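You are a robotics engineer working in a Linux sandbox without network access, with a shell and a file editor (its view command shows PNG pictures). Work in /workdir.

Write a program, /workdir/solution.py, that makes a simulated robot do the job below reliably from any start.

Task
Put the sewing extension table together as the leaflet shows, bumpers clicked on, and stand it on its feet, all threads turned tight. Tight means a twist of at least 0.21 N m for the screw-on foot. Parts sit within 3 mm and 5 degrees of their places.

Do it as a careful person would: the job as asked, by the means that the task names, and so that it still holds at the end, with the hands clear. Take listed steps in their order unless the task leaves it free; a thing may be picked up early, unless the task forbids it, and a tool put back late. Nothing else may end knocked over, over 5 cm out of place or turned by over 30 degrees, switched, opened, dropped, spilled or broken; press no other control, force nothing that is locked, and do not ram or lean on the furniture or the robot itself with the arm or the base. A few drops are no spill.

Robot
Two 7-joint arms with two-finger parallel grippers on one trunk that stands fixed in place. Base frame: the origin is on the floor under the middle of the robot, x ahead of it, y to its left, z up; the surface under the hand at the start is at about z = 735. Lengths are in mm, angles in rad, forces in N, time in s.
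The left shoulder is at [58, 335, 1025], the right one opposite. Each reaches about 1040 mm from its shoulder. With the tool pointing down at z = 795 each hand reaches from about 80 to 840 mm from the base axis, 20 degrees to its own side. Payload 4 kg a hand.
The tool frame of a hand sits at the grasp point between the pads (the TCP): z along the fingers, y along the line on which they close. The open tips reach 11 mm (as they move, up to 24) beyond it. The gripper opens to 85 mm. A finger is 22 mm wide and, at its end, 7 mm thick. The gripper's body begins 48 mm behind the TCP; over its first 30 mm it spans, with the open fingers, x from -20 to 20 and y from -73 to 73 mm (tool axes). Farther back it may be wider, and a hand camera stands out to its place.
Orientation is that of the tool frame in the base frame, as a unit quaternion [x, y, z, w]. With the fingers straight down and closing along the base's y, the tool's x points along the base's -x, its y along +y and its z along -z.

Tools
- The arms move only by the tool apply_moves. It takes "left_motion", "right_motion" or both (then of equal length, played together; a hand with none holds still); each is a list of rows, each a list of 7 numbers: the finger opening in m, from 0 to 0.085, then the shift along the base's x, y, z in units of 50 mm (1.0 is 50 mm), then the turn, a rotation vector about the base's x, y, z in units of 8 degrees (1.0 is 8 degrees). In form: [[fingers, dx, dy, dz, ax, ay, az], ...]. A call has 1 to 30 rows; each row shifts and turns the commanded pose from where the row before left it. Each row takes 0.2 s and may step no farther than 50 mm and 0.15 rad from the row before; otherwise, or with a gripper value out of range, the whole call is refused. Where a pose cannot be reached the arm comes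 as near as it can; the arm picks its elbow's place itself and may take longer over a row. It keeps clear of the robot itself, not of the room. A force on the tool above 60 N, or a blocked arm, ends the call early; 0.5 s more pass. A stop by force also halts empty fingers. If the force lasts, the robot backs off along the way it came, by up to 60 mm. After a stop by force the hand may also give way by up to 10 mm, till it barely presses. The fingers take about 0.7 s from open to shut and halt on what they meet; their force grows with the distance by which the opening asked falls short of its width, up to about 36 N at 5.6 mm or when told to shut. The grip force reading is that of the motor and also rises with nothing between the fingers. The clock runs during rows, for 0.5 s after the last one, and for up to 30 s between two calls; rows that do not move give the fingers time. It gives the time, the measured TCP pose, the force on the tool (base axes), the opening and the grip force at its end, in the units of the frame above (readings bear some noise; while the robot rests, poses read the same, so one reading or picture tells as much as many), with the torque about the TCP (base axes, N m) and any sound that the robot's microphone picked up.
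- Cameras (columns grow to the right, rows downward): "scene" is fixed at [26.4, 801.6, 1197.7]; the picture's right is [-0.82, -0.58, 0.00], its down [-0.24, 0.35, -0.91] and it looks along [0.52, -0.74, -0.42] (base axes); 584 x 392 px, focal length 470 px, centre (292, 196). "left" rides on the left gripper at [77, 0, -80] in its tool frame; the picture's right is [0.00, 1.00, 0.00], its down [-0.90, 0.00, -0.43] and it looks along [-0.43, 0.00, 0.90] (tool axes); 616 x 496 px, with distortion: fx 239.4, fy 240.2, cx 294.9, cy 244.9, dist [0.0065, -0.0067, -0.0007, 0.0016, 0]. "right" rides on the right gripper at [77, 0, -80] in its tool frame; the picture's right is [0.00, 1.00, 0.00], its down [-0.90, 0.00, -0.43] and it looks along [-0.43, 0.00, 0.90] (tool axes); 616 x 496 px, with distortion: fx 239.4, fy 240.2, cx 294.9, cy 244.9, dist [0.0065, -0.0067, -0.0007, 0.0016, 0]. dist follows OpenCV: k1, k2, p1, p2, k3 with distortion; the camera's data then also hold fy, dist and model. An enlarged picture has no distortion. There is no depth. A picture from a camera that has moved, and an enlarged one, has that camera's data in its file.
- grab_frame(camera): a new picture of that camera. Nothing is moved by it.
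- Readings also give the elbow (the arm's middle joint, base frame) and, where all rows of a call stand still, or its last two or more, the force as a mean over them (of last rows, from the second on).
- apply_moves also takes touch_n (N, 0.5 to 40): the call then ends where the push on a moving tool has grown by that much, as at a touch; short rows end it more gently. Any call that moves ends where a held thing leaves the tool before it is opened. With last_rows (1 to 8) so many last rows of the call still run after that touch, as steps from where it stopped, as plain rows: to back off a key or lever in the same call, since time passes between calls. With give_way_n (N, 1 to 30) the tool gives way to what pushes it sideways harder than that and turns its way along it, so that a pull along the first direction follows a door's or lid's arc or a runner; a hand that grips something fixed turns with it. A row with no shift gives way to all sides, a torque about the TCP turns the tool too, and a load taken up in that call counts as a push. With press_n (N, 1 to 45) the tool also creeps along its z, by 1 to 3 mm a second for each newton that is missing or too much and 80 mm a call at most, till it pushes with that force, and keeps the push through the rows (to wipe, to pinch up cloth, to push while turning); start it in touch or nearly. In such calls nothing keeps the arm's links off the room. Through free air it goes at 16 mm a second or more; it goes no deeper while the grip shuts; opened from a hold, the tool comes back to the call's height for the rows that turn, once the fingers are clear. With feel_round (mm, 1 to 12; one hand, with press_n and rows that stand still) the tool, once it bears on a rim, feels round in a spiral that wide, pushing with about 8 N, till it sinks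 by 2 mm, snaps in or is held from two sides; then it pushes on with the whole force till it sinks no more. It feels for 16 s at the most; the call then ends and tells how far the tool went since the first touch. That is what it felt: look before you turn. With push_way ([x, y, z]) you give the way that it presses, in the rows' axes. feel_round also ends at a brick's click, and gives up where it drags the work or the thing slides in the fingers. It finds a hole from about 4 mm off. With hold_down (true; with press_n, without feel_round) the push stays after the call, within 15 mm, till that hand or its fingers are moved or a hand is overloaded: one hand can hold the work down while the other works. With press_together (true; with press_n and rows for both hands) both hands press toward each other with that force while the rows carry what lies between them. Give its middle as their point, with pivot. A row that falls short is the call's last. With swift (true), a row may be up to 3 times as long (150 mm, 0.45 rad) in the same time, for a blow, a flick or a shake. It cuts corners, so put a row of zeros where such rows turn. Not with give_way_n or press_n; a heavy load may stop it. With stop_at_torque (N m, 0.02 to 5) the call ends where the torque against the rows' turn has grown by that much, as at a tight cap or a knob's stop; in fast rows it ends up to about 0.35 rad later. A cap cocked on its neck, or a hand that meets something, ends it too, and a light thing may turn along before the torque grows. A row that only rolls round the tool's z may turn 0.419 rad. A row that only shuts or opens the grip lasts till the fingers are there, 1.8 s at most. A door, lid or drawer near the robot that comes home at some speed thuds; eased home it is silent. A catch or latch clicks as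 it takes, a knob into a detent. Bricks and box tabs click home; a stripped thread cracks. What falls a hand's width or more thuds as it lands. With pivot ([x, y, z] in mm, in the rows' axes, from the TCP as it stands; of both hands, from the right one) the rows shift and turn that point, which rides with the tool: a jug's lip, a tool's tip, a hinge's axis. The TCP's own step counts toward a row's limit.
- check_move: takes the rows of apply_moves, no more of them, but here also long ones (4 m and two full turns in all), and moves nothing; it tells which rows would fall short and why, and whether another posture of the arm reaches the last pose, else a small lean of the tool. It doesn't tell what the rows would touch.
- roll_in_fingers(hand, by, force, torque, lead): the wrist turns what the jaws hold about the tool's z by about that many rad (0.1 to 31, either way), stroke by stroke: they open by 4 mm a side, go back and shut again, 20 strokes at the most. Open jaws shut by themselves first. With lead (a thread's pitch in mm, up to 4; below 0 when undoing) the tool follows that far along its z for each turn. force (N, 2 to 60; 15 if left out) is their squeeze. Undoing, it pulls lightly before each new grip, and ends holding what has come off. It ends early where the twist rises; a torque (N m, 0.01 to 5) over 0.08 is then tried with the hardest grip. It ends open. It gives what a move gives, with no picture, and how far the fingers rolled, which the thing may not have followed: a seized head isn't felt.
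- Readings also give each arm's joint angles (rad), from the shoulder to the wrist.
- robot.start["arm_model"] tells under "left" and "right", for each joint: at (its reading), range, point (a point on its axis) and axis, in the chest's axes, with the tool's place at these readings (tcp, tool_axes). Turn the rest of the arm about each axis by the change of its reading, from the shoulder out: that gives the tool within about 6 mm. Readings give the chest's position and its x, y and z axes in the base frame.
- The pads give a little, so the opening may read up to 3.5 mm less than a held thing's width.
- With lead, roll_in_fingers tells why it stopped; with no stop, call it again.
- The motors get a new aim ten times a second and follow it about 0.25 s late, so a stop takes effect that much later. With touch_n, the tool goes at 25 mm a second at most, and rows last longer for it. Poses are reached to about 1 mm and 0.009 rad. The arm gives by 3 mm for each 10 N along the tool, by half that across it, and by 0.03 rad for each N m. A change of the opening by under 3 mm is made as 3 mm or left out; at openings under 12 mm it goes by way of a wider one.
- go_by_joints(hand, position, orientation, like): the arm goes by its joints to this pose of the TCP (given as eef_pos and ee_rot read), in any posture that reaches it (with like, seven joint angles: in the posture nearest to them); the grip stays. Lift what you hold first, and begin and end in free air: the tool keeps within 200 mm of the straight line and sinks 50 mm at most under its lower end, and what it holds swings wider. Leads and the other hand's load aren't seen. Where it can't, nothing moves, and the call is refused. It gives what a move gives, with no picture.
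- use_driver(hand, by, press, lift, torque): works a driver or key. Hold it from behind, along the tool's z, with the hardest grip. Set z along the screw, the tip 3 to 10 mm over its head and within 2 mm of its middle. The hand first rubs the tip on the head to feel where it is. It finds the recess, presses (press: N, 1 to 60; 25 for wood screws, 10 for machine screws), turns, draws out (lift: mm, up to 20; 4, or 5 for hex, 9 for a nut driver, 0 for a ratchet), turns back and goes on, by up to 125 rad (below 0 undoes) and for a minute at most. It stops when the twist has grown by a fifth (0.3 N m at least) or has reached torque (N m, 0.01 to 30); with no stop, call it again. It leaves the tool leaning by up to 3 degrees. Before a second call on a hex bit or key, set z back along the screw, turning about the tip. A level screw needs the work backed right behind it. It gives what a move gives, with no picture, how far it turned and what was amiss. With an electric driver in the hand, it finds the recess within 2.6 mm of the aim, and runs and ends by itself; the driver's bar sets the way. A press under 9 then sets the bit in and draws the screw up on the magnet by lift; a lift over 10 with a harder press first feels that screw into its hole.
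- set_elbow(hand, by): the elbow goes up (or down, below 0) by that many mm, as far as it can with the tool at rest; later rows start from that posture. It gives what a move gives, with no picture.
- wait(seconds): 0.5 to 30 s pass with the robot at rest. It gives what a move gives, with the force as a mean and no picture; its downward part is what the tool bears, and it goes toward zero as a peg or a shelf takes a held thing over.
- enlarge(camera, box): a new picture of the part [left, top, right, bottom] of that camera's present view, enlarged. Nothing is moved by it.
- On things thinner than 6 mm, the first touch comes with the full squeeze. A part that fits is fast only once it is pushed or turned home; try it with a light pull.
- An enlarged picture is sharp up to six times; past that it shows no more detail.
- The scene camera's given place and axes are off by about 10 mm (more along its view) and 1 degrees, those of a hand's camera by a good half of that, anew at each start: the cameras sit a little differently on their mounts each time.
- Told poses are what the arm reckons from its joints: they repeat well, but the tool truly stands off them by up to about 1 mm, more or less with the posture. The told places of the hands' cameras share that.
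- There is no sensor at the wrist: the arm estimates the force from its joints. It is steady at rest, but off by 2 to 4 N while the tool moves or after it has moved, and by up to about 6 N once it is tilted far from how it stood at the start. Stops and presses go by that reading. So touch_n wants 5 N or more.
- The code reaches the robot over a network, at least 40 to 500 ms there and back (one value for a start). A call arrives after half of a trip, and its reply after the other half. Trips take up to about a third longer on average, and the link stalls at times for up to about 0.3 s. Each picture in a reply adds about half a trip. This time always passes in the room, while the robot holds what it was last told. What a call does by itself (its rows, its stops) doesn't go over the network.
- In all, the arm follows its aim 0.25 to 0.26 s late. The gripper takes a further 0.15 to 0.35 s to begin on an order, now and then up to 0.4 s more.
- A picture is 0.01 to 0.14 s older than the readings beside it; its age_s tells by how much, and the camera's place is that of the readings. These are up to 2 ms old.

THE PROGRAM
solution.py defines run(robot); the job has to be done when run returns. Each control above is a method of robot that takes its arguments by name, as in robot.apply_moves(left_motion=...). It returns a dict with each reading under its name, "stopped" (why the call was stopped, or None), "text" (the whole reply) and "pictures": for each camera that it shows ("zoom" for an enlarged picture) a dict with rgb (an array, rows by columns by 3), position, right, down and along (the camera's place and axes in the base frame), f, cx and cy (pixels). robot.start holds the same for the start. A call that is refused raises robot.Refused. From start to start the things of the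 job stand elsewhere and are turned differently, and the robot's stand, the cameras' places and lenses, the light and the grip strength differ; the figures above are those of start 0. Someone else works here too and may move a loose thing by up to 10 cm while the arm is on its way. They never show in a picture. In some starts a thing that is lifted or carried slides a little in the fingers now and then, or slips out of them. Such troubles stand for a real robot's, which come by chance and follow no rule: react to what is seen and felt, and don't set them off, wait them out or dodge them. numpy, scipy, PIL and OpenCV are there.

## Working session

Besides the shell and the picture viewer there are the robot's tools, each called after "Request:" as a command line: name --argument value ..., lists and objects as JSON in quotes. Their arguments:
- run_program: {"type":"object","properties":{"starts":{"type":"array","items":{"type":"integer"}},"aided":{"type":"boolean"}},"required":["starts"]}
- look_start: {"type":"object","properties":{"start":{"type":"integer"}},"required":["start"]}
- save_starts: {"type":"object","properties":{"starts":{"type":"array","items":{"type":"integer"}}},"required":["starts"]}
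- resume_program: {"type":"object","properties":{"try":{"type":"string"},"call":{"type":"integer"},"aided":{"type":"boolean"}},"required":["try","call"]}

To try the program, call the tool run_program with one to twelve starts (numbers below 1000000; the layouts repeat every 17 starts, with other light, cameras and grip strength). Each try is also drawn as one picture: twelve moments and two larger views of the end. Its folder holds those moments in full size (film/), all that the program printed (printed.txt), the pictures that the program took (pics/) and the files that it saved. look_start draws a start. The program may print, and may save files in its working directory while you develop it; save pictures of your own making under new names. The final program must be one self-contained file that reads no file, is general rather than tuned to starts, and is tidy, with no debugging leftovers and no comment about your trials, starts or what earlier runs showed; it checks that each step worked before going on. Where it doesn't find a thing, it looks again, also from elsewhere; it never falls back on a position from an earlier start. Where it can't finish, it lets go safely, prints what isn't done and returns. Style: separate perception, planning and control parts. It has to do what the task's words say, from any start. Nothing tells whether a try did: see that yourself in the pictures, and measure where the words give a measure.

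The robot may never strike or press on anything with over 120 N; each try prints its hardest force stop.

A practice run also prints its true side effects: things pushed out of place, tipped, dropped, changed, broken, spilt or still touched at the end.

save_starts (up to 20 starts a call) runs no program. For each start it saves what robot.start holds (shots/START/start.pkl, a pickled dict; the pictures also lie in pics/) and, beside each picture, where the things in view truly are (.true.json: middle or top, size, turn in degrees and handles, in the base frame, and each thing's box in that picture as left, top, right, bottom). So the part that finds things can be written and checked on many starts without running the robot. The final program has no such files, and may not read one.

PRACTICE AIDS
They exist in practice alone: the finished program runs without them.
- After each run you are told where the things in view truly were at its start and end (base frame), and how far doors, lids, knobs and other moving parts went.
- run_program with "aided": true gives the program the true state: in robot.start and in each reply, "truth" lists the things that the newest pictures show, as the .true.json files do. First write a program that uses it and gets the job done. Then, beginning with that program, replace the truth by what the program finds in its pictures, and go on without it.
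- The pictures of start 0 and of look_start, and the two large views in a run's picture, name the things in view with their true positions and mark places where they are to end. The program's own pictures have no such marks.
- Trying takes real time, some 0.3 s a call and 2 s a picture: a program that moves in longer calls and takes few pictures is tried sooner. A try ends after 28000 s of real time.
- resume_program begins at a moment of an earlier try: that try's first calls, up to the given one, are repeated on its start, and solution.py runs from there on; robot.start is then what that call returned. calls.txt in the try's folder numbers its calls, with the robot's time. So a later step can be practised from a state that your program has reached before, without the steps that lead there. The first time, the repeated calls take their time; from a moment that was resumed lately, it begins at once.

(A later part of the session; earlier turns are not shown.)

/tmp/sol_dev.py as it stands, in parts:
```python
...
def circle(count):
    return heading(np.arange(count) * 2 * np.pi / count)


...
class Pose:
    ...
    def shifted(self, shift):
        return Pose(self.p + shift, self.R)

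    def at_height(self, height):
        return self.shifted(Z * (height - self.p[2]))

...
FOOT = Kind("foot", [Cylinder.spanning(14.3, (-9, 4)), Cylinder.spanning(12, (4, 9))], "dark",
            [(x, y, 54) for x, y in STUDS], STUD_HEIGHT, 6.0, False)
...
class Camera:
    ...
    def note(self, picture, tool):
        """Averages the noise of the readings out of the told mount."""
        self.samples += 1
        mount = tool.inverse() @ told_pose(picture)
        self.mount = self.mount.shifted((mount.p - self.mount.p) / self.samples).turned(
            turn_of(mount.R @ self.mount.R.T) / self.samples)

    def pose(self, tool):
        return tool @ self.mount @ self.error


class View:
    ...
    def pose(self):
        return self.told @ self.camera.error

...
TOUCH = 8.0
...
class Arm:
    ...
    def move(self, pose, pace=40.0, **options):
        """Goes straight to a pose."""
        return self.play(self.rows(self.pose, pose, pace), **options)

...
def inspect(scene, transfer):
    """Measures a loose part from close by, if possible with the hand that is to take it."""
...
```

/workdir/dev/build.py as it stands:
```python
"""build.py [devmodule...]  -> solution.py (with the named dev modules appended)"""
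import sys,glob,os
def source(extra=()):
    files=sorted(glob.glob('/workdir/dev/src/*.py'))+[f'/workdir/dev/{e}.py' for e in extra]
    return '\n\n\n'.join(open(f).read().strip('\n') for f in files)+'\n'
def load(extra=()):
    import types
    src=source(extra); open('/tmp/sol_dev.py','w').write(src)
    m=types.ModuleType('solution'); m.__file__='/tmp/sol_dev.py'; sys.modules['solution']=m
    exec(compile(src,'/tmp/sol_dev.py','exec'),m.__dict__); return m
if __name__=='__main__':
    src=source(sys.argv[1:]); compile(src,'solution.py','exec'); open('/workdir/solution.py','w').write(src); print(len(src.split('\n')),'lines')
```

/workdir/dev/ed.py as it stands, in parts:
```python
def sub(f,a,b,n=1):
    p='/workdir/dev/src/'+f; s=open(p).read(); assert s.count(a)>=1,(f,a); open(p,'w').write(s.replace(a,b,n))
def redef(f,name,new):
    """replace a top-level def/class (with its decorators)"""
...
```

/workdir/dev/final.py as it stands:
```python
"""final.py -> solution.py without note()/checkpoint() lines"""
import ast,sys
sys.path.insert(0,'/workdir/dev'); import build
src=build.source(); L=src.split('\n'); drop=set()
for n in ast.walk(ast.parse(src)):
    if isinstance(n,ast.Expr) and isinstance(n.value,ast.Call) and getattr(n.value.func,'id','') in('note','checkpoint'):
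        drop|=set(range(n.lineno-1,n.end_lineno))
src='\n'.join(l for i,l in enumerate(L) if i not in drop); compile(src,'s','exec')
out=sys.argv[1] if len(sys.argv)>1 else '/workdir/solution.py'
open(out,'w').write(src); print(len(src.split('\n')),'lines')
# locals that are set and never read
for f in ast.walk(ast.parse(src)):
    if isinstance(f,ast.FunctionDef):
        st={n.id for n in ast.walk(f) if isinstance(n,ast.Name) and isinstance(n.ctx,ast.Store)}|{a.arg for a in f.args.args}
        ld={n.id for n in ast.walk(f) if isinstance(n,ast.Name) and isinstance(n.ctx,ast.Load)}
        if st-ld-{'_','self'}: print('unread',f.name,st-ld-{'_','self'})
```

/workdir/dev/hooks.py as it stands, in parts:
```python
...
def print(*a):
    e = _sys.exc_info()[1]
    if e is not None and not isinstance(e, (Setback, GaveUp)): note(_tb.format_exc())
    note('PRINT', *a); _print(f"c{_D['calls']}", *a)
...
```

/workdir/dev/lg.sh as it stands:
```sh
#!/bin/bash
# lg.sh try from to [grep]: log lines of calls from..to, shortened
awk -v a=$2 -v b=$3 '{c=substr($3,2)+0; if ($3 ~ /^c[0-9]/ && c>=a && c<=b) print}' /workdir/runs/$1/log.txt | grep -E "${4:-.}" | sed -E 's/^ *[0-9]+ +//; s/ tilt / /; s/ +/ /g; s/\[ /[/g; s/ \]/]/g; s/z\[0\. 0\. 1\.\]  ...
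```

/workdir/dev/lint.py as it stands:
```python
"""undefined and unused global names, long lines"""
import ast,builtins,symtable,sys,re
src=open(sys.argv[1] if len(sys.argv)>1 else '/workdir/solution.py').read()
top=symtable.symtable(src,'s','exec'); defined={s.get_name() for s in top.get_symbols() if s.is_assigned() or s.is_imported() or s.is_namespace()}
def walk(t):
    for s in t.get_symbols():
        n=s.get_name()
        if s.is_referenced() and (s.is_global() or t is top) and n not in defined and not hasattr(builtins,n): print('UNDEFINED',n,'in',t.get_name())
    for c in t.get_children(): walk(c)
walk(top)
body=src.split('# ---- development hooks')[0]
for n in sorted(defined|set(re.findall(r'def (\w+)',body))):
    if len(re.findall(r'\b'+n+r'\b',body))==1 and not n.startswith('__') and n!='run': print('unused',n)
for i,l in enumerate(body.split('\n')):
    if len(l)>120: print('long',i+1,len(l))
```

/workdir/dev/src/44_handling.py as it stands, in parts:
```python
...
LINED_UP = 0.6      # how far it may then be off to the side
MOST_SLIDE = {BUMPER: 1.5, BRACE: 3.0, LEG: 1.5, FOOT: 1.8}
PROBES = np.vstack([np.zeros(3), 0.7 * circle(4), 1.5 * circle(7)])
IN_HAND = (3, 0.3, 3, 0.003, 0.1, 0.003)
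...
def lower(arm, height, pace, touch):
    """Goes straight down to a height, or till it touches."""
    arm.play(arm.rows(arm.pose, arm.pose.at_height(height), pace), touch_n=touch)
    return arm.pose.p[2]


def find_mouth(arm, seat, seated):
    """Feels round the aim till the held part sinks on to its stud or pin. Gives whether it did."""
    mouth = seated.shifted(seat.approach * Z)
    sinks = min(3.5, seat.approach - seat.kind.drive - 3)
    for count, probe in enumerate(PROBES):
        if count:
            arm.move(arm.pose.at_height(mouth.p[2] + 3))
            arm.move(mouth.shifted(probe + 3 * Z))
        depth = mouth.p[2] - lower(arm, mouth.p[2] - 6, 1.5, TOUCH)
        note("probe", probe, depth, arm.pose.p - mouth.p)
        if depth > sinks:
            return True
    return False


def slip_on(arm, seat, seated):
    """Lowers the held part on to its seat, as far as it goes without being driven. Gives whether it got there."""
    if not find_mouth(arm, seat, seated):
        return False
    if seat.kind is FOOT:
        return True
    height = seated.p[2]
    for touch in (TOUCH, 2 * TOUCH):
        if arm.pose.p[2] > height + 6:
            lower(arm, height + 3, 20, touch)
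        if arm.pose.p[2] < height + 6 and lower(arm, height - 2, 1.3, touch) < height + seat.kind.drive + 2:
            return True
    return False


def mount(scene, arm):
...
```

```bash
cd /workdir; cat dev/src/42_looking.py
```

```text
# ======================================================================================
# Control: looking
# ======================================================================================

USUAL_MIDDLE = np.array([455.0, 75.0, LOOKOUT_HEIGHT])


def tour(scene, arm, poses):
    """Pictures from those of the poses that the arm can get to. It ends parked."""
    views = []
    for pose in poses:
        try:
            travel(scene, arm, pose)
        except Setback:
            continue
        views.append(arm.look())
    park(scene, arm)
    return views


def survey(scene, arms, middle):
    """Pictures of the whole work area."""
    for arm in arms:
        park(scene, arm)
    return [view for arm in arms for view in tour(scene, arm, survey_poses(arm, middle))]


def measure_workplace(scene, arms, middle):
    """Finds the board, the top, the leaflet and the parts, and calibrates both hand cameras on the top."""
    views = survey(scene, arms, middle)
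    board, top = find_board(views), find_top(views, BENCH_HEIGHT + BOARD_THICKNESS + PLATE)
    if min(board.match, top.match) < 0.05 or np.any(abs(board.pose.take(top.pose.p)[:2]) > WORK_AREA):
        raise Setback("the board and the top were not found")
    scene.board, scene.top = board.pose, top.pose
    scene.leaflet = leaflet_room(leaflet_pose(scene.board, 205, 0))
    tops, near_views = [], []
    for arm in arms:
        near = tour(scene, arm, calibration_poses(scene, arm))
        fit = calibrate(arm.camera, scene.top, near + [view for view in views if view.camera is arm.camera])
        if fit.match < 0.7:
            arm.camera.error = Pose()
            raise Setback(f"the {arm.side} camera could not be calibrated")
        tops.append(fit.pose)
        near_views += near
    for view in views + near_views:
        view.channels.clear()
    scene.top = Pose(np.mean([top.p for top in tops], axis=0), axes(Z, tops[-1].x))
    board = fit_shape(BOARD_SHAPE, scene.board.at_height(scene.top.p[2] - PLATE), views, (14, 8, 4, 3), ON_A_FLOOR)
    note("board", board)
    if board.match < 0.25:
        raise Setback("the board was not found")
    scene.board = board.pose
    scene.leaflet = find_leaflet(scene.board, views + near_views) or scene.leaflet
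    list_loose_parts(scene, views)


def find_workplace(scene, arms):
    for shift in ((0, 0, 0), (50, 90, 30), (-40, -90, 30), (0, 0, 60)):
        try:
            return measure_workplace(scene, arms, USUAL_MIDDLE + shift)
        except Setback as setback:
            print(f"Looking again: {setback}.")
    raise GaveUp("the workplace was not made out")


def look_round(scene, arms):
    """Finds the top and the loose parts anew, from places that differ a little each time."""
    scene.surveys += 1
    height = max(LOOKOUT_HEIGHT, scene.clear_height() + 70)
    middle = scene.board.at_height(height).p + 25 * heading(2.4 * scene.surveys) - 15 * X
    views = survey(scene, arms, middle)
    if not track_top(scene, views):
        raise Setback("the top was not found")
    list_loose_parts(scene, views)
    for seat in scene.seats:
        if not seat.filled and scene.missing(seat.kind):
            seat.filled = is_seated(scene, seat, views)


def track_top(scene, views, screens=(), leeway=5.0):
    """Brings the top's pose up to date. Given several views, it searches for a top that is not where it was."""
    screens = list(screens) + [solid for part in scene.loose for solid in part.solids()]
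    top = locate_top(scene, scene.top, views, screens, leeway)
    if top is None and len(views) > 1:
        top = search_top(scene, views, screens)
    if top is not None:
        if is_on_its_face(top):
            scene.relevel(top.p[2] - PLATE - scene.board.p[2])
        scene.top = top
    return top is not None


def load_solids(arm, view):
    return placed(arm.load.part.kind.solids, view.tool @ arm.load.grip.part) if arm.load else []


def sight_top(scene, arm):
    """Measures the top from where the hand is and, if too little of it shows, also from farther up."""
    views, last, here = [arm.look()], scene.top, arm.pose
    if not track_top(scene, views, load_solids(arm, views[0])):
        arm.move(here.shifted(90 * Z))
        views.append(arm.look())
        arm.move(here)
        if not track_top(scene, views, load_solids(arm, views[0]) + load_solids(arm, views[1])):
            raise Setback("the top is not in sight")
    if length(scene.top.put(TOP_SHAPE.points) - last.put(TOP_SHAPE.points)).max() > 15:
        raise Setback("the top has moved")
    return views[0]


def glance_at_top(scene, arm):
    """Refines the top's pose from close by, as far as its edges show. Gives the tool's pose at that moment."""
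    view = arm.look()
    track_top(scene, [view], load_solids(arm, view), leeway=0.5)
    return view.tool


def inspect(scene, transfer):
    """Measures a loose part from close by, if possible with the hand that is to take it."""
    part, views = transfer.part, []
    for arm in (transfer.arm, transfer.arm.other):
        poses = plan_lookouts(scene, arm, transfer)
        if poses is not None:
            break
    else:
        raise Setback(f"the {part.kind.name} cannot be looked at")
    get_ready(scene, arm, transfer.grip.opening)
    travel(scene, arm, poses[0])
    for pose in poses:
        if pose is not poses[0] and arm.move(pose):
            raise Setback(f"the {arm.side} hand was stopped on its way")
        views.append(arm.look() if part.kind is BRACE else arm.look(part.pose.p, 45))
    pose = examine(scene, part, views)
    if pose is None:
        scene.blanks.append(part.pose.p)
        scene.loose.remove(part)
        raise Setback(f"the {part.kind.name} is not where it was")
    sunk = gap(scene.surfaces(), pose.put(part.kind.skin))
    if abs(sunk) < 3:
        scene.relevel(sunk)
    part.pose = pose


def check_seat(scene, arm, seat):
    """Whether a part shows on its seat, from where the hand is or from beside that."""
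    views = []
    for shift in (0, 50):
        if shift:
            arm.shift(shift * unit(level(scene.top.p - scene.top.put(seat.pose.p))))
        view = sight_top(scene, arm)
        views.append(view if seat.kind is BRACE else arm.look(scene.top.put(seat.pose.p), 40))
        if is_seated(scene, seat, views):
            return True
    return False
```

```bash
cd /workdir; cat > /tmp/e1.py <<'E'
import sys; sys.path.insert(0,'dev')
from ed import *
f='44_handling.py'
import inspect, ed
print(inspect.getsource(ed))
E
python3 /tmp/e1.py; W=175 dev/lg.sh 021_start49 128 200 | grep -v " top <"; echo; W=175 dev/lg.sh 021_start49 425 500 | grep -v " top <"
```

```text
def sub(f,a,b,n=1):
    p='/workdir/dev/src/'+f; s=open(p).read(); assert s.count(a)>=1,(f,a); open(p,'w').write(s.replace(a,b,n))
def redef(f,name,new):
    """replace a top-level def/class (with its decorators)"""
    import ast
    p='/workdir/dev/src/'+f; s=open(p).read(); L=s.split('\n')
    n=[x for x in ast.parse(s).body if getattr(x,'name',None)==name][0]
    a=min([n.lineno]+[d.lineno for d in n.decorator_list])-1; b=n.end_lineno
    new=new.strip('\n').split('\n') if new else []
    open(p,'w').write('\n'.join(L[:a]+new+L[b+(0 if new else 2):]))

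275.4 c131 v46 press 25 [0.1 0.3 1.03] [-9.3 -2.9 24.3]
278.1 c132 v46 text heard: snap
278.1 c132 v46 press 35 [0.4 1. 0.13] [-11.7 -4.4 35.2]
279.6 c135 v48 seat bumper <[568.98 -75.42 756.64] [-0.01 -0.02] m0.87 c5.7 n40 d0.85> [0.01 0.1 -0.6]
279.6 c135 v48 CHECKPOINT xx..........
279.6 c135 v48 plan_next left brace P[543.46 166.68 746.93] z[-0. -0. 1.] yaw -1.84 direct [0. -85. 4.] tool P[513.48 167.65 768.43] z[0. 0. -1.] yaw 178.16 slack 8.0
292.5 c144 v51 examine P[543.67 167.02 746.98] z[-0. -0. 1.] yaw -1.83 moved [0.21 0.33 0.05]
300.1 c146 v51 stop row 6 (left hand) touch
300.1 c146 v51 PRINT Trying again: the fingers met something on their way to the brace.
352.9 c179 v63 list_loose_parts leg[703. -350. 767.] leg[551. 246. 767.] leg[393. -323. 767.] leg[705. 102. 767.] brace[492. 188. 747.] brace[494. -248. 748.] foot[367. 113. 7
352.9 c179 v63 CHECKPOINT xx..........
352.9 c179 v63 plan_next left brace P[491.65 187.76 747.06] z[-0. -0.02 1.] yaw -1.52 direct [0. -85. 4.] tool P[461.66 188.56 768.56] z[0. 0. -1.] yaw 178.48 slack 8.0
374.7 c186 v66 examine P[491.53 187.64 747.48] z[0. -0. 1.] yaw -1.55 moved [-0.13 -0.12 0.42]
384.3 c190 v67 taken [0.66 -0.35 -0.47] 22.10
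384.3 c191 v68 in hand <[-29.35 0.14 21.16] [0. -0.48] m0.78 c13.7 n115 d0.78>
386.2 c192 v68 CHECKPOINT xx..........
395.4 c196 v70 line up 1.26 [0.27 -0.84 -0.37]
396.7 c198 v71 line up 0.56 [-0.43 0.32 0.29]
396.7 c199 v72 in hand <[-28.58 0.2 24.1] [0. -0.09] m0.82 c10.5 n121 d0.53>
396.7 c199 v72 slide 2.56
399.8 c200 v72 probe [0. 0. 0.] 5.40 [0.78 -0.56 -5.4]

779.1 c425 v155 CHECKPOINT xxoooooo....
798.1 c429 v157 line up 0.31 [0.02 0.22 0.65]
798.1 c430 v158 in hand <[-1.01 0.1 17.25] [0. -1.15] m0.77 c12.6 n27 d1.50>
798.1 c430 v158 slide 0.46
801.2 c431 v158 stop row 7 (left hand) touch
801.2 c431 v158 probe [0. 0. 0.] 2.33 [0.09 0.4 -2.33]
801.2 c431 v158 slip on [0.09 0.4 5.67] [1.1 1. 1.]
812.0 c435 v158 start thread 5.77 [0.1 0.8 2.5]
814.5 c439 v160 seat foot <[458.09 88.41 817.86] [0. -0.01] m0.80 c8.8 n39 d0.71> [-0.08 0.08 4.78]
814.5 c439 v160 CHECKPOINT xxooooooo...
814.5 c439 v160 plan_next right foot P[365.56 113.34 749.03] yaw 0.00 shift [-125. 85. 63.] tool P[359.56 113.34 765.1] z[0. 0. -1.] yaw 180.00 slack 8.0
840.1 c448 v163 ends [0.94 1. 0.03 0.95 1. 0.01 0.99 1. 0.02]
840.1 c448 v163 closed_end [-0.5 -0.01 0.86]
840.1 c448 v163 examine P[365.12 113.86 750.] z[-0.5 -0.02 0.87] yaw -179.99 moved [-0.44 0.52 0.97]
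851.5 c452 v164 taken [-0.64 0.28 0.35] 28.80
851.5 c453 v165 in hand <[-8.75 -0.02 18.58] [-0. -34.44] m0.87 c7.9 n27 d1.71>
853.4 c454 v165 CHECKPOINT xxooooooo...
857.2 c456 v165 stop row 1 (right hand): the held thing left the tool; the commanded pose is now the measured one
857.2 c456 v165 PRINT Trying again: the foot met something on its way down.
912.3 c489 v177 list_loose_parts foot[458. -402. 753.] foot[507. 128. 753.] foot[391. -183. 753.]
912.3 c489 v177 CHECKPOINT xxooooooo...
912.3 c489 v177 plan_next left foot P[506.96 127.97 753.14] yaw 0.00 direct [-125. 85. 63.] tool P[506.96 127.97 769.81] z[0. 0. -1.] yaw -90.00 slack 8.0
927.9 c496 v180 ends [0.89 1. 0.01 0.85 1. 0. 0.91 1. 0.02]
927.9 c496 v180 closed_end [-0.06 0.03 1.]
927.9 c496 v180 examine P[507.03 127.97 752.44] z[-0. -0. 1.] yaw -0.00 moved [0.07 0. -0.71]
937.6 c500 v181 taken [-0.15 -0.95 0.24] 28.80
```

```bash
cd /workdir; W=200 dev/lg.sh 021_start42 412 468 | grep -v " top <"; echo; W=200 dev/lg.sh 021_start46 88 150 | grep -v " top <"
```

```text
714.3 c415 v164 start thread 5.67 [0.1 -0.6 0.5]
716.5 c419 v166 seat foot <[334.98 -41.54 818.35] [-0. -0.01] m0.90 c6.7 n44 d0.78> [0.02 0.04 5.12]
716.5 c419 v166 CHECKPOINT xxoooooo...o
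716.5 c419 v166 plan_next left foot P[446.39 492.06 753.93] yaw 0.00 direct [-125. -85. 63.] tool P[446.39 492.06 770.6] z[0. 0. -1.] yaw -90.00 slack 8.0
725.8 c426 v169 ends [0.89 1. 0.01 0.9 1. 0.01 0.94 1. 0.01]
725.8 c426 v169 closed_end [0. 0. 1.]
725.8 c426 v169 examine P[446.06 491.62 753.22] yaw -0.00 moved [-0.34 -0.44 -0.71]
736.4 c430 v170 taken [-0.59 0.02 0.3] 0.00
737.8 c431 v170 PRINT Trying again: the fingers missed the foot.
784.6 c462 v182 list_loose_parts foot[314. -335. 745.] foot[536. -268. 754.] foot[391. 424. 754.]
784.6 c462 v182 CHECKPOINT xxoooooo...o
784.6 c462 v182 plan_next left foot P[390.86 423.76 754.06] yaw 0.00 direct [-125. -85. 63.] tool P[390.86 423.76 770.73] z[0. 0. -1.] yaw -120.00 slack 8.0

201.8 c91 v36 stop row 8 (right hand) touch
204.4 c92 v36 text heard: snap
204.4 c92 v36 press 25 [0.1 0. 0.57] [-3.3 -4.9 25.]
205.8 c95 v38 seat bumper <[405.72 11.88 754.3] [-0.03 -0.01] m1.00 c7.0 n46 d0.97> [0.04 0.32 -2.85]
205.8 c95 v38 CHECKPOINT x...........
205.8 c95 v38 plan_next right bumper P[476.75 -193.62 751.69] yaw 0.00 direct [38. 28. 8.] tool P[476.75 -193.62 770.69] z[0. 0. -1.] yaw 90.00 slack 8.0
213.7 c102 v41 ends [0.9 1. 0.01 0.89 1. 0.01 0.94 1. 0.01]
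213.7 c102 v41 closed_end [-0. 0.01 1.]
213.7 c102 v41 examine P[476.65 -193.49 751.19] z[-0. 0.02 1.] yaw 0.00 moved [-0.1 0.13 -0.5]
221.9 c106 v42 taken [0.28 0.01 -0.26] 0.00
223.1 c107 v42 PRINT Trying again: the fingers missed the bumper.
264.9 c137 v54 list_loose_parts bumper[536. -248. 752.] leg[591. 154. 767.] leg[484. 326. 768.] leg[506. -383. 746.] leg[276. -9. 769.] brace[436. 257. 748.] brace[432. -154. 747.] foot[419. 434. 753.
264.9 c137 v54 CHECKPOINT x...........
264.9 c137 v54 plan_next right bumper P[536.4 -247.64 752.04] yaw 0.00 direct [38. 28. 8.] tool P[536.4 -247.64 771.04] z[0. 0. -1.] yaw 120.00 slack 8.0
282.5 c144 v57 ends [0.92 1. 0. 0.9 1. 0.01 0.95 1. 0.01]
282.5 c144 v57 closed_end [-0.03 0.03 1.]
282.5 c144 v57 examine P[536.63 -247.68 751.43] z[-0.01 0.02 1.] yaw 0.00 moved [0.23 -0.03 -0.61]
290.7 c148 v58 taken [-0.1 0.52 0.04] 17.60
290.7 c149 v59 in hand <[-1.4 -0.02 21.54] [-0. -2.98] m1.00 c6.1 n27 d1.89>
292.5 c150 v59 CHECKPOINT x...........
```

```bash
cd /workdir; cat > /tmp/e1.py <<'E'
import sys; sys.path.insert(0,'dev')
from ed import *
f='44_handling.py'
sub(f,"PROBES = np.vstack([np.zeros(3), 0.7 * circle(4), 1.5 * circle(7)])","PROBES = np.vstack([np.zeros((2, 3)), 0.7 * circle(4), 1.5 * circle(7)])")
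redef(f,'find_mouth','''
def feel_on(arm, aim, sinks):
    """Feels round a pose till the held part sinks that far below it. Gives whether it did."""
    for count, probe in enumerate(PROBES):
        if count:
            arm.move(arm.pose.at_height(aim.p[2] + 3))
            arm.move(aim.shifted(probe + 3 * Z))
        depth = aim.p[2] - lower(arm, aim.p[2] - 6, 1.5, TOUCH)
        note("probe", probe, depth, arm.pose.p - aim.p)
        if depth > sinks:
            return True
    return False
''')
redef(f,'slip_on','''
def slip_on(arm, seat, seated):
    """Lowers the held part on to its seat, as far as it goes without being driven. Gives whether it got there."""
    if not feel_on(arm, seated.shifted(seat.approach * Z), min(3.5, seat.approach - seat.kind.drive - 3)):
        return False
    if seat.kind is FOOT:
        return True
    height = seated.p[2]
    for touch in (TOUCH, TOUCH, 2 * TOUCH):
        if arm.pose.p[2] > height + SEATED and lower(arm, height + 3, 20, touch) > height + 2 * SEATED:
            feel_on(arm, seated.at_height(arm.pose.p[2]), 3.5)      # it has caught on the shoulder under the thread
        elif lower(arm, height - 2, 1.3, touch) < height + SEATED:
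            return True
    return False
''')
sub(f,"MOST_SLIDE =","SEATED = 6.0        # how far above its seat a part may be let go\nMOST_SLIDE =")
E
python3 /tmp/e1.py; sed -n 1,14p dev/src/44_handling.py; cat dev/src/46_screwing.py dev/src/48_turning.py
```

```text
# ======================================================================================
# Control: handling parts
# ======================================================================================

HOVER = 5.0         # between a part and the tip of its stud or pin, while it is lined up
LINED_UP = 0.6      # how far it may then be off to the side
SEATED = 6.0        # how far above its seat a part may be let go
MOST_SLIDE = {BUMPER: 1.5, BRACE: 3.0, LEG: 1.5, FOOT: 1.8}
PROBES = np.vstack([np.zeros((2, 3)), 0.7 * circle(4), 1.5 * circle(7)])
IN_HAND = (3, 0.3, 3, 0.003, 0.1, 0.003)


def go_above(scene, arm, tool):
    above = carry_pose(scene, tool, arm.skin())
# ======================================================================================
# Control: screwing
# ======================================================================================

FREE_TURN = 31.5        # a foot turns at least this far before it bears on its leg
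SURE_TURN = 42.0        # and should be tight by now
MOST_TURN = 70.0
JAMMED_TWIST = 0.6
TIGHT_TWIST, LEAST_TWIST = 0.28, 0.23
PROOFS = 3              # how often in a row a foot has to take the twist, as the arm only estimates it


def roll(arm, angle, **options):
    """Rolls the tool clockwise, following the thread. Gives how far it went and whether it was stopped."""
    count, start = int(abs(angle) / ROLL_STEP) + 1, arm.pose
    row = arm.row(-Z * PITCH * angle / count / (2 * np.pi), -Z * angle / count)
    done = 0.0
    for first in range(0, count, 18):
        stopped = arm.play([row] * min(18, count - first), **options)
        done, start = done + turn_of(arm.pose.R @ start.R.T) @ -Z, arm.pose
        if stopped:
            return done, True
    return done, False


def start_thread(scene, arm, seat):
    """Turns the foot that rests on its stud until the thread holds it."""
    stroke = free_roll(Berths(scene, arm), arm.pose, arm.joints, ROLLING_OPENING)
    arm.shift(-1.5 * Z)
    seat.turned, _ = roll(arm, stroke, stop_at_torque=JAMMED_TWIST)
    note("start thread", seat.turned, arm.reading("ft_force"))


def centre_on_foot(scene, arm, seat, facing):
    tool = glance_at_top(scene, arm)
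    arm.play(arm.rows(tool, over_foot(scene, seat, scene.top.R @ facing)))


def reach_foot(scene, arm, seat, facing, opening):
    """Brings the open fingers down round a foot."""
    arm.set_fingers(FOOT.width + 2 * SLACKS[0])
    go_above(scene, arm, over_foot(scene, seat, scene.top.R @ facing))
    sight_top(scene, arm)
    if descend(arm, over_foot(scene, seat, scene.top.R @ facing), gentle=0) > 2:
        raise Setback("the fingers met something on their way to a foot")
    centre_on_foot(scene, arm, seat, facing)
    arm.set_fingers(opening)


def grip_foot(arm):
    arm.set_fingers(0)
    if abs(arm.opening - FOOT.width) > 3:
        raise Setback("the fingers missed a foot")


def run_down(arm, seat, stroke):
    """Turns a foot on in long strokes till it is nearly down. Gives how far the tool is left rolled."""
    start, rolled, jammed = arm.pose, 0.0, False
    while seat.turned < FREE_TURN - 0.2 and not jammed:
        if rolled:
            roll(arm, -rolled)
            arm.move(start)
        grip_foot(arm)
        rolled, jammed = roll(arm, min(stroke, FREE_TURN - seat.turned), stop_at_torque=JAMMED_TWIST)
        seat.turned += rolled
        arm.set_fingers(ROLLING_OPENING)
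        note("stroke", seat.turned, jammed, arm.pose.p - start.p)
    return rolled


def twist_foot(arm, seat):
    """Turns a foot on by a short stroke, or till it takes the full twist. Gives whether it took that."""
    twist = TIGHT_TWIST if seat.turned < SURE_TURN else LEAST_TWIST
    reply = arm.link.call("roll_in_fingers", hand=arm.side, by=LAST_STROKE, torque=twist, lead=PITCH)
    arm.asked_opening = arm.opening
    seat.turned += max(reply["fingers rolled"], 0.5)
    note("twist", seat.turned, reply["fingers rolled"], reply["stopped"], tru(arm))
    if reply["stopped"] and "twist" not in reply["stopped"]:
        raise Setback(f"the tightening of a foot was stopped: {reply['stopped']}")
    return "torque asked for" in (reply["stopped"] or "")


def tighten(scene, plan, seat):
    proofs = 0
    while proofs < PROOFS:
        if seat.turned > MOST_TURN:
            raise GaveUp("a foot turns without getting tight")
        centre_on_foot(scene, plan.arm, seat, plan.last_facing)
        proofs = proofs + 1 if twist_foot(plan.arm, seat) else 0


def screw_home(scene, arms, seat):
    """Screws a foot tight, while the other hand keeps the top in place by another foot."""
    plan = plan_screwing(scene, arms, seat)
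    if plan is None:
        raise Setback("the hands cannot both reach the top to screw a foot on")
    arm, holder = plan.arm, plan.arm.other
    for each in arms:
        park(scene, each)
    reach_foot(scene, holder, plan.held, plan.held_facing, CAGE_OPENING)
    reach_foot(scene, arm, seat, plan.facing, ROLLING_OPENING)
    rolled = run_down(arm, seat, plan.stroke)
    roll(arm, plan.last_start - rolled)
    checkpoint(scene, arms)
    grip_foot(holder)
    tighten(scene, plan, seat)
    seat.home = True
    for each in (holder, arm):
        each.set_fingers(FOOT.width + 2 * SLACKS[0])
        rise(scene, each)
    if not check_seat(scene, arm, seat):
        seat.home = False
        raise Setback("a foot does not show on its seat")
# ======================================================================================
# Control: turning the table over
# ======================================================================================

def follow(arm, tools):
    """Takes the tool through a row of poses. Gives the reason if it was stopped."""
    return arm.play([row for start, end in zip(tools, tools[1:]) for row in arm.rows(start, end)])


def take_hold(scene, haul):
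    arm, tool = haul.arm, haul.tools()[0]
    get_ready(scene, arm, haul.opening)
    go_above(scene, arm, backed_off(tool))
    arm.move(backed_off(tool))
    arm.move(backed_off(tool, 4), pace=20, touch_n=1.5 * TOUCH)
    if length(arm.pose.p - backed_off(tool, 4).p) < 3:
        arm.move(tool, pace=1.6, touch_n=1.5 * TOUCH)
    note("at hold", tool.take(arm.pose.p), arm.reading("ft_force"))
    if length(arm.pose.p - tool.p) < 3:
        arm.set_fingers(0)
        if abs(arm.opening - haul.width + 1) < 4:
            return
    leave_hold(scene, haul)
    raise Setback("the fingers did not get hold of the table")


def leave_hold(scene, haul):
    arm = haul.arm
    arm.set_fingers(haul.opening)
    arm.move(backed_off(arm.pose), pace=15)
    rise(scene, arm)


def turn_over(scene, arms):
    """Does the next haul toward standing the table on its feet, and looks where that has left it."""
    haul = plan_haul(scene, arms)
    if haul is None:
        raise Setback("no way was found to turn the table over")
    arm, tools = haul.arm, haul.tools()
    note("haul", arm.side, haul.tool, haul.path[0], haul.path[-1])
    take_hold(scene, haul)
    stopped = follow(arm, tools)
    note("hauled", tools[-1].take(arm.pose.p), turn_of(arm.pose.R @ tools[-1].R.T) / DEG, arm.opening, arm.reading("ft_force"), arm.reading("torque"), arm.joints)
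    scene.top = haul.path[-1]
    if stopped and abs(arm.opening - haul.width + 1) < 4:
        reached = int(np.argmin([length(tool.p - arm.pose.p) for tool in tools]))
        follow(arm, [arm.pose] + tools[reached::-1])
        scene.top = haul.path[0]
    elif stopped:
        scene.top = max(haul.path[0], haul.path[-1], key=lambda top: top.p[2] * (not is_on_its_feet(top)))
    leave_hold(scene, haul)
    if stopped:
        raise Setback(f"the {arm.side} hand was stopped while it moved the table: {stopped}")
    look_round(scene, arms)
```

```bash
cd /workdir; python3 dev/build.py hooks; python3 dev/final.py /tmp/final.py; python3 dev/lint.py /tmp/final.py
df -h /workdir | tail -1
```

```text
2841 lines
2731 lines
/dev/vda        252G  5.0G   77G   7% /
```

Request:
run_program --starts '[51,53,54,56,57,61,62,65,69,80]'

```text
start 51: the program ran to its end; ended at 2205 s after 969 calls; force stops 0; side effects: none; picture: runs/023_start51/film.png
truly, at the start (base frame, mm): extension table top middle [530.0, 50.0, 778.0], turned -90.0 degrees; table brace middle [711.0, 239.0, 745.0], turned -84.0 degrees; table brace middle [530.0, -155.0, 748.0], turned 1.0 degrees; table leg middle [555.0, 341.0, 767.0], turned 58.0 degrees; table leg middle [450.0, -229.0, 767.0], turned -110.0 degrees; table leg middle [473.0, 247.0, 767.0], turned 11.0 degrees; table leg middle [398.0, -301.0, 767.0], turned 149.0 degrees; red bumper middle [394.0, 473.0, 743.0], turned 176.0 degrees; red bumper middle [542.0, -326.0, 752.0], turned 128.0 degrees; screw-on foot middle [377.0, 367.0, 753.0], turned 148.0 degrees; screw-on foot middle [489.0, -389.0, 744.0], turned 76.0 degrees; screw-on foot middle [672.0, 410.0, 753.0], turned 88.0 degrees; screw-on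 foot middle [709.0, -134.0, 750.0], turned 46.0 degrees; assembly board middle [530.0, 50.0, 739.0], turned -90.0 degrees; leaflet middle [880.0, -45.0, 868.0], turned -84.0 degrees
truly, at the end (base frame, mm): extension table top middle [503.0, 293.0, 788.0], turned -180.0 degrees; table brace middle [502.0, 379.0, 812.0], turned 0.0 degrees; table leg middle [629.0, 208.0, 785.0], turned -13.0 degrees; table leg middle [378.0, 378.0, 785.0], turned -178.0 degrees; table leg middle [379.0, 207.0, 785.0], turned -40.0 degrees; red bumper middle [465.0, 321.0, 807.0], turned 5.0 degrees; screw-on foot middle [379.0, 207.0, 753.0], turned 116.0 degrees; screw-on foot middle [629.0, 209.0, 753.0], turned -100.0 degrees; screw-on foot middle [378.0, 377.0, 753.0], turned 136.0 degrees
c114 Trying again: the bumper slid in the fingers.
c503 Trying again: the foot slid in the fingers.
c969 Done: the table is put together and stands on its feet.

start 53: the program ran to its end; ended at 1923 s after 894 calls; force stops 0; side effects: none; picture: runs/023_start53/film.png
truly, at the start (base frame, mm): extension table top middle [430.0, -50.0, 778.0], turned -90.0 degrees; table brace middle [587.0, -6.0, 748.0], turned -91.0 degrees; table brace middle [430.0, -255.0, 748.0], turned 1.0 degrees; table leg middle [304.0, 376.0, 758.0], turned -38.0 degrees; table leg middle [471.0, -488.0, 758.0], turned -122.0 degrees; table leg middle [588.0, 306.0, 767.0], turned 47.0 degrees; table leg middle [597.0, -292.0, 767.0], turned -89.0 degrees; red bumper middle [292.0, 273.0, 752.0], turned -132.0 degrees; red bumper middle [317.0, -428.0, 752.0], turned 174.0 degrees; screw-on foot middle [422.0, 145.0, 753.0], turned 109.0 degrees; screw-on foot middle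 [567.0, -394.0, 753.0], turned 50.0 degrees; screw-on foot middle [273.0, 226.0, 753.0], turned -80.0 degrees; screw-on foot middle [387.0, -366.0, 753.0], turned 71.0 degrees; assembly board middle [430.0, -50.0, 739.0], turned -90.0 degrees; leaflet middle [758.0, -74.0, 868.0], turned -93.0 degrees
truly, at the end (base frame, mm): extension table top middle [441.0, 229.0, 788.0], turned -178.0 degrees; table brace middle [438.0, 314.0, 812.0], turned 2.0 degrees; table leg middle [319.0, 140.0, 785.0], turned -111.0 degrees; table leg middle [314.0, 310.0, 785.0], turned -165.0 degrees; red bumper middle [402.0, 255.0, 807.0], turned -114.0 degrees; screw-on foot middle [319.0, 140.0, 753.0], turned -121.0 degrees; screw-on foot middle [313.0, 309.0, 753.0], turned 111.0 degrees
c79 Trying again: the fingers missed the bumper.
c894 Done: the table is put together and stands on its feet.

start 54: the program ran to its end; ended at 2079 s after 839 calls; force stops 0; side effects: none; picture: runs/023_start54/film.png
truly, at the start (base frame, mm): extension table top middle [436.0, 92.0, 778.0], turned -89.0 degrees; table brace middle [383.0, 310.0, 748.0], turned -173.0 degrees; table brace middle [583.0, -311.0, 748.0], turned -86.0 degrees; table leg middle [589.0, 446.0, 767.0], turned 101.0 degrees; table leg middle [437.0, -338.0, 758.0], turned -83.0 degrees; table leg middle [591.0, 258.0, 767.0], turned 15.0 degrees; table leg middle [275.0, -58.0, 767.0], turned 156.0 degrees; red bumper middle [280.0, 97.0, 752.0], turned -67.0 degrees; red bumper middle [252.0, -92.0, 743.0], turned 153.0 degrees; screw-on foot middle [396.0, 461.0, 753.0], turned 150.0 degrees; screw-on foot middle [600.0, 86.0, 753.0], turned 73.0 degrees; screw-on foot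 middle [454.0, 488.0, 753.0], turned 6.0 degrees; screw-on foot middle [492.0, -300.0, 753.0], turned -141.0 degrees; assembly board middle [436.0, 92.0, 739.0], turned -89.0 degrees; leaflet middle [765.0, 87.0, 868.0], turned -82.0 degrees
truly, at the end (base frame, mm): extension table top middle [411.0, 280.0, 788.0], turned -178.0 degrees; table brace middle [408.0, 366.0, 812.0], turned -178.0 degrees; table leg middle [289.0, 190.0, 785.0], turned 83.0 degrees; table leg middle [539.0, 200.0, 785.0], turned -85.0 degrees; table leg middle [283.0, 361.0, 785.0], turned -63.0 degrees; screw-on foot middle [283.0, 361.0, 753.0], turned -132.0 degrees; screw-on foot middle [288.0, 191.0, 753.0], turned -99.0 degrees; screw-on foot middle [538.0, 199.0, 753.0], turned -98.0 degrees
c839 Done: the table is put together and stands on its feet.

start 56: the program ran to its end; ended at 1838 s after 809 calls; force stops 0; side effects: none; picture: runs/023_start56/film.png
truly, at the start (base frame, mm): extension table top middle [506.0, 54.0, 778.0], turned 0.0 degrees; table brace middle [480.0, 305.0, 748.0], turned -1.0 degrees; table brace middle [480.0, -105.0, 748.0], turned 1.0 degrees; table leg middle [586.0, 521.0, 758.0], turned -70.0 degrees; table leg middle [478.0, -289.0, 767.0], turned -128.0 degrees; table leg middle [630.0, 470.0, 767.0], turned -4.0 degrees; table leg middle [599.0, -339.0, 758.0], turned -100.0 degrees; red bumper middle [606.0, 367.0, 752.0], turned 176.0 degrees; red bumper middle [494.0, -160.0, 752.0], turned -148.0 degrees; screw-on foot middle [647.0, 216.0, 753.0], turned -103.0 degrees; screw-on foot middle [608.0, -240.0, 753.0], turned -73.0 degrees; screw-on foot middle [303.0, 201.0, 750.0], turned 109.0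 degrees; screw-on foot middle [658.0, -164.0, 750.0], turned -128.0 degrees; assembly board middle [480.0, 100.0, 739.0], turned -90.0 degrees; leaflet middle [865.0, 176.0, 868.0], turned -103.0 degrees
truly, at the end (base frame, mm): extension table top middle [508.0, 345.0, 788.0], turned 0.0 degrees; table brace middle [508.0, 260.0, 812.0], turned -180.0 degrees; table leg middle [632.0, 261.0, 785.0], turned 115.0 degrees; table leg middle [633.0, 431.0, 785.0], turned 99.0 degrees; table leg middle [383.0, 260.0, 785.0], turned -26.0 degrees; table leg middle [382.0, 430.0, 785.0], turned 143.0 degrees; red bumper middle [546.0, 317.0, 807.0], turned -145.0 degrees; screw-on foot middle [633.0, 260.0, 753.0], turned -30.0 degrees; screw-on foot middle [633.0, 430.0, 753.0], turned 129.0 degrees; screw-on foot middle [383.0, 261.0, 753.0], turned -179.0 degrees; screw-on foot middle [383.0, 431.0, 753.0], turned 105.0 degrees
c809 Done: the table is put together and stands on its feet.

start 57: the program ran to its end; ended at 1859 s after 855 calls; force stops 0; side effects: none; picture: runs/023_start57/film.png
truly, at the start (base frame, mm): extension table top middle [385.0, -36.0, 778.0], turned -89.0 degrees; table brace middle [507.0, 279.0, 748.0], turned 92.0 degrees; table brace middle [550.0, -365.0, 748.0], turned 74.0 degrees; table leg middle [276.0, 155.0, 767.0], turned 33.0 degrees; table leg middle [526.0, -101.0, 767.0], turned 175.0 degrees; table leg middle [255.0, 418.0, 758.0], turned -65.0 degrees; table leg middle [349.0, -250.0, 767.0], turned 4.0 degrees; red bumper middle [231.0, 235.0, 752.0], turned 68.0 degrees; screw-on foot middle [434.0, 251.0, 753.0], turned 28.0 degrees; screw-on foot middle [534.0, -161.0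, 753.0], turned 155.0 degrees; screw-on foot middle [314.0, 229.0, 753.0], turned 60.0 degrees; screw-on foot middle [379.0, -333.0, 753.0], turned 127.0 degrees; leaflet middle [732.0, 95.0, 868.0], turned -93.0 degrees; assembly board middle [385.0, -36.0, 739.0], turned -89.0 degrees
truly, at the end (base frame, mm): extension table top middle [360.0, 205.0, 788.0], turned -178.0 degrees; table brace middle [356.0, 290.0, 812.0], turned 2.0 degrees; table leg middle [489.0, 126.0, 785.0], turned -15.0 degrees; table leg middle [232.0, 285.0, 785.0], turned -52.0 degrees; table leg middle [481.0, 295.0, 785.0], turned -158.0 degrees; table leg middle [239.0, 114.0, 785.0], turned 147.0 degrees; screw-on foot middle [238.0, 115.0, 753.0], turned -45.0 degrees; screw-on foot middle [488.0, 125.0, 753.0], turned -156.0 degrees; screw-on foot middle [232.0, 285.0, 753.0], turned 174.0 degrees; screw-on foot middle [482.0, 295.0, 753.0], turned 123.0 degrees
c855 Done: the table is put together and stands on its feet.

start 61: the program ran to its end; ended at 2534 s after 1180 calls; force stops 0; side effects: none; picture: runs/023_start61/film.png
truly, at the start (base frame, mm): extension table top middle [480.0, 150.0, 778.0], turned -90.0 degrees; table brace middle [480.0, 355.0, 748.0], turned -1.0 degrees; table brace middle [327.0, 71.0, 748.0], turned -84.0 degrees; table leg middle [618.0, 572.0, 758.0], turned 107.0 degrees; table leg middle [679.0, 11.0, 745.0], turned -98.0 degrees; table leg middle [378.0, 478.0, 767.0], turned -119.0 degrees; table leg middle [396.0, -201.0, 767.0], turned -126.0 degrees; red bumper middle [573.0, 582.0, 743.0], turned -90.0 degrees; red bumper middle [636.0, -289.0, 743.0], turned 42.0 degrees; screw-on foot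 middle [406.0, 573.0, 744.0], turned 13.0 degrees; screw-on foot middle [439.0, -129.0, 753.0], turned 67.0 degrees; screw-on foot middle [509.0, 523.0, 753.0], turned -29.0 degrees; screw-on foot middle [554.0, -231.0, 753.0], turned 45.0 degrees; assembly board middle [480.0, 150.0, 739.0], turned -90.0 degrees
truly, at the end (base frame, mm): extension table top middle [460.0, 285.0, 788.0], turned -180.0 degrees; table brace middle [459.0, 371.0, 812.0], turned 0.0 degrees; table leg middle [585.0, 199.0, 785.0], turned -82.0 degrees; table leg middle [335.0, 370.0, 785.0], turned -8.0 degrees; table leg middle [335.0, 200.0, 785.0], turned -128.0 degrees; screw-on foot middle [585.0, 200.0, 753.0], turned -15.0 degrees; screw-on foot middle [335.0, 370.0, 753.0], turned 48.0 degrees; screw-on foot middle [335.0, 200.0, 753.0], turned 10.0 degrees
c206 Trying again: the left hand was stopped on its way: stopped (left hand): the held thing left the tool; the commanded pose is now the measured one.
c251 Trying again: the leg slipped out of the fingers.
c514 Trying again: the foot slid in the fingers.
c565 Trying again: the foot slipped out of the fingers.
c703 Trying again: the foot slid in the fingers.
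c1180 Done: the table is put together and stands on its feet.

start 62: the program ran to its end; ended at 1837 s after 858 calls; force stops 0; side effects: none; picture: runs/023_start62/film.png
truly, at the start (base frame, mm): extension table top middle [470.0, 39.0, 778.0], turned -89.0 degrees; table brace middle [367.0, 399.0, 748.0], turned 96.0 degrees; table brace middle [473.0, -166.0, 748.0], turned 2.0 degrees; table leg middle [425.0, 473.0, 758.0], turned 161.0 degrees; table leg middle [580.0, -349.0, 767.0], turned -156.0 degrees; table leg middle [609.0, 50.0, 767.0], turned -78.0 degrees; table leg middle [593.0, -309.0, 767.0], turned 91.0 degrees; red bumper middle [543.0, 322.0, 752.0], turned 9.0 degrees; red bumper middle [577.0, -218.0, 752.0], turned -128.0 degrees; screw-on foot middle [609.0, 394.0, 753.0], turned 41.0 degrees; screw-on foot middle [345.0, -325.0, 753.0], turned -164.0 degrees; screw-on foot middle [537.0, 269.0, 753.0], turned 64.0 degrees; screw-on foot middle [309.0, -60.0, 753.0], turned -87.0 degrees; assembly board middle [470.0, 39.0, 739.0], turned -89.0 degrees
truly, at the end (base frame, mm): extension table top middle [476.0, 277.0, 788.0], turned -178.0 degrees; table brace middle [473.0, 362.0, 812.0], turned 2.0 degrees; table leg middle [598.0, 366.0, 785.0], turned -39.0 degrees; table leg middle [353.0, 189.0, 785.0], turned -128.0 degrees; table leg middle [603.0, 195.0, 785.0], turned 80.0 degrees; table leg middle [348.0, 359.0, 785.0], turned -30.0 degrees; red bumper middle [439.0, 248.0, 807.0], turned -140.0 degrees; screw-on foot middle [598.0, 366.0, 753.0], turned -57.0 degrees; screw-on foot middle [349.0, 359.0, 753.0], turned -36.0 degrees; screw-on foot middle [603.0, 196.0, 753.0],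 turned -95.0 degrees; screw-on foot middle [353.0, 189.0, 753.0], turned 63.0 degrees
c178 Trying again: the fingers missed the brace.
c858 Done: the table is put together and stands on its feet.

start 65: the program ran to its end; ended at 2115 s after 1078 calls; force stops 0; side effects: none; picture: runs/023_start65/film.png
truly, at the start (base frame, mm): extension table top middle [480.0, 100.0, 778.0], turned -90.0 degrees; table brace middle [431.0, 339.0, 748.0], turned 179.0 degrees; table brace middle [480.0, -105.0, 748.0], turned 1.0 degrees; table leg middle [322.0, 448.0, 767.0], turned -123.0 degrees; table leg middle [418.0, -248.0, 767.0], turned 34.0 degrees; table leg middle [636.0, 254.0, 767.0], turned 67.0 degrees; table leg middle [343.0, -148.0, 767.0], turned 53.0 degrees; red bumper middle [512.0, 487.0, 752.0], turned -47.0 degrees; red bumper middle [621.0, -330.0, 743.0], turned -61.0 degrees; screw-on foot middle [335.0, 192.0, 753.0], turned 78.0 degrees; screw-on foot middle [635.0, 96.0, 753.0], turned -48.0 degrees; screw-on foot middle [549.0, 399.0, 753.0], turned 35.0 degrees; screw-on foot middle [328.0, -20.0, 753.0], turned 28.0 degrees; assembly board middle [480.0, 100.0, 739.0], turned -90.0 degrees
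truly, at the end (base frame, mm): extension table top middle [462.0, 288.0, 788.0], turned 180.0 degrees; table brace middle [462.0, 373.0, 812.0], turned 179.0 degrees; table leg middle [336.0, 203.0, 785.0], turned -46.0 degrees; table leg middle [337.0, 374.0, 785.0], turned 41.0 degrees; table leg middle [587.0, 372.0, 785.0], turned 2.0 degrees; table leg middle [586.0, 202.0, 785.0], turned -7.0 degrees; red bumper middle [424.0, 260.0, 807.0], turned 151.0 degrees; screw-on foot middle [338.0, 374.0, 753.0], turned 32.0 degrees; screw-on foot middle [588.0, 372.0, 753.0], turned -32.0 degrees; screw-on foot middle [337.0, 204.0, 753.0], turned -35.0 degrees; screw-on foot middle [587.0, 202.0, 753.0], turned -119.0 degrees
c395 Trying again: the foot did not go on.
c440 Trying again: the foot did not go on.
c589 Trying again: the foot did not go on.
c599 Trying again: the foot slid in the fingers.
c1078 Done: the table is put together and stands on its feet.

start 69: the program ran to its end; ended at 1942 s after 908 calls; force stops 0; side effects: none; picture: runs/023_start69/film.png
truly, at the start (base frame, mm): extension table top middle [533.0, 55.0, 778.0], turned -91.0 degrees; table brace middle [535.0, 260.0, 748.0], turned -2.0 degrees; table brace middle [531.0, -150.0, 748.0], turned 0.0 degrees; table leg middle [703.0, 125.0, 767.0], turned 151.0 degrees; table leg middle [433.0, -278.0, 767.0], turned 67.0 degrees; table leg middle [687.0, 317.0, 767.0], turned 141.0 degrees; table leg middle [636.0, -326.0, 767.0], turned 124.0 degrees; red bumper middle [353.0, 267.0, 744.0], turned -89.0 degrees; red bumper middle [538.0, -343.0, 752.0], turned -131.0 degrees; screw-on foot middle [494.0, 407.0, 753.0], turned 62.0 degrees;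 screw-on foot middle [569.0, -246.0, 753.0], turned 109.0 degrees; screw-on foot middle [685.0, 483.0, 744.0], turned 23.0 degrees; screw-on foot middle [585.0, -383.0, 744.0], turned -177.0 degrees; assembly board middle [533.0, 55.0, 739.0], turned -91.0 degrees
truly, at the end (base frame, mm): extension table top middle [516.0, 245.0, 788.0], turned 180.0 degrees; table brace middle [517.0, 330.0, 812.0], turned 0.0 degrees; table leg middle [392.0, 330.0, 785.0], turned 11.0 degrees; table leg middle [641.0, 159.0, 785.0], turned -97.0 degrees; table leg middle [390.0, 161.0, 785.0], turned -33.0 degrees; screw-on foot middle [392.0, 331.0, 753.0], turned 53.0 degrees; screw-on foot middle [641.0, 159.0, 753.0], turned -42.0 degrees; screw-on foot middle [391.0, 161.0, 753.0], turned 53.0 degrees
c204 Trying again: the fingers missed the brace.
c908 Done: the table is put together and stands on its feet.

start 80: the program ran to its end; ended at 2123 s after 947 calls; force stops 0; side effects: none; picture: runs/023_start80/film.png
truly, at the start (base frame, mm): extension table top middle [434.0, 51.0, 778.0], turned -91.0 degrees; table brace middle [436.0, 256.0, 748.0], turned -2.0 degrees; table brace middle [433.0, -154.0, 748.0], turned 0.0 degrees; table leg middle [484.0, 326.0, 767.0], turned 66.0 degrees; table leg middle [276.0, -8.0, 767.0], turned -102.0 degrees; table leg middle [591.0, 154.0, 767.0], turned -68.0 degrees; table leg middle [507.0, -383.0, 745.0], turned -1.0 degrees; red bumper middle [274.0, 331.0, 752.0], turned -91.0 degrees; red bumper middle [477.0, -193.0, 752.0], turned -116.0 degrees; screw-on foot middle [321.0, 307.0, 753.0], turned 113.0 degrees; screw-on foot middle [581.0, -41.0, 753.0], turned -24.0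 degrees; screw-on foot middle [419.0, 433.0, 753.0], turned 32.0 degrees; screw-on foot middle [423.0, -355.0, 750.0], turned 61.0 degrees; assembly board middle [434.0, 51.0, 739.0], turned -91.0 degrees; leaflet middle [786.0, 14.0, 868.0], turned -73.0 degrees
truly, at the end (base frame, mm): extension table top middle [416.0, 290.0, 788.0], turned -180.0 degrees; table brace middle [415.0, 375.0, 812.0], turned 0.0 degrees; table leg middle [291.0, 204.0, 785.0], turned 98.0 degrees; table leg middle [541.0, 206.0, 785.0], turned 126.0 degrees; table leg middle [290.0, 374.0, 785.0], turned 82.0 degrees; screw-on foot middle [291.0, 204.0, 753.0], turned -135.0 degrees; screw-on foot middle [541.0, 205.0, 753.0], turned -176.0 degrees; screw-on foot middle [290.0, 374.0, 753.0], turned 42.0 degrees
c379 Trying again: the fingers missed the foot.
c469 Trying again: the fingers met something on their way to the foot.
c947 Done: the table is put together and stands on its feet.
```

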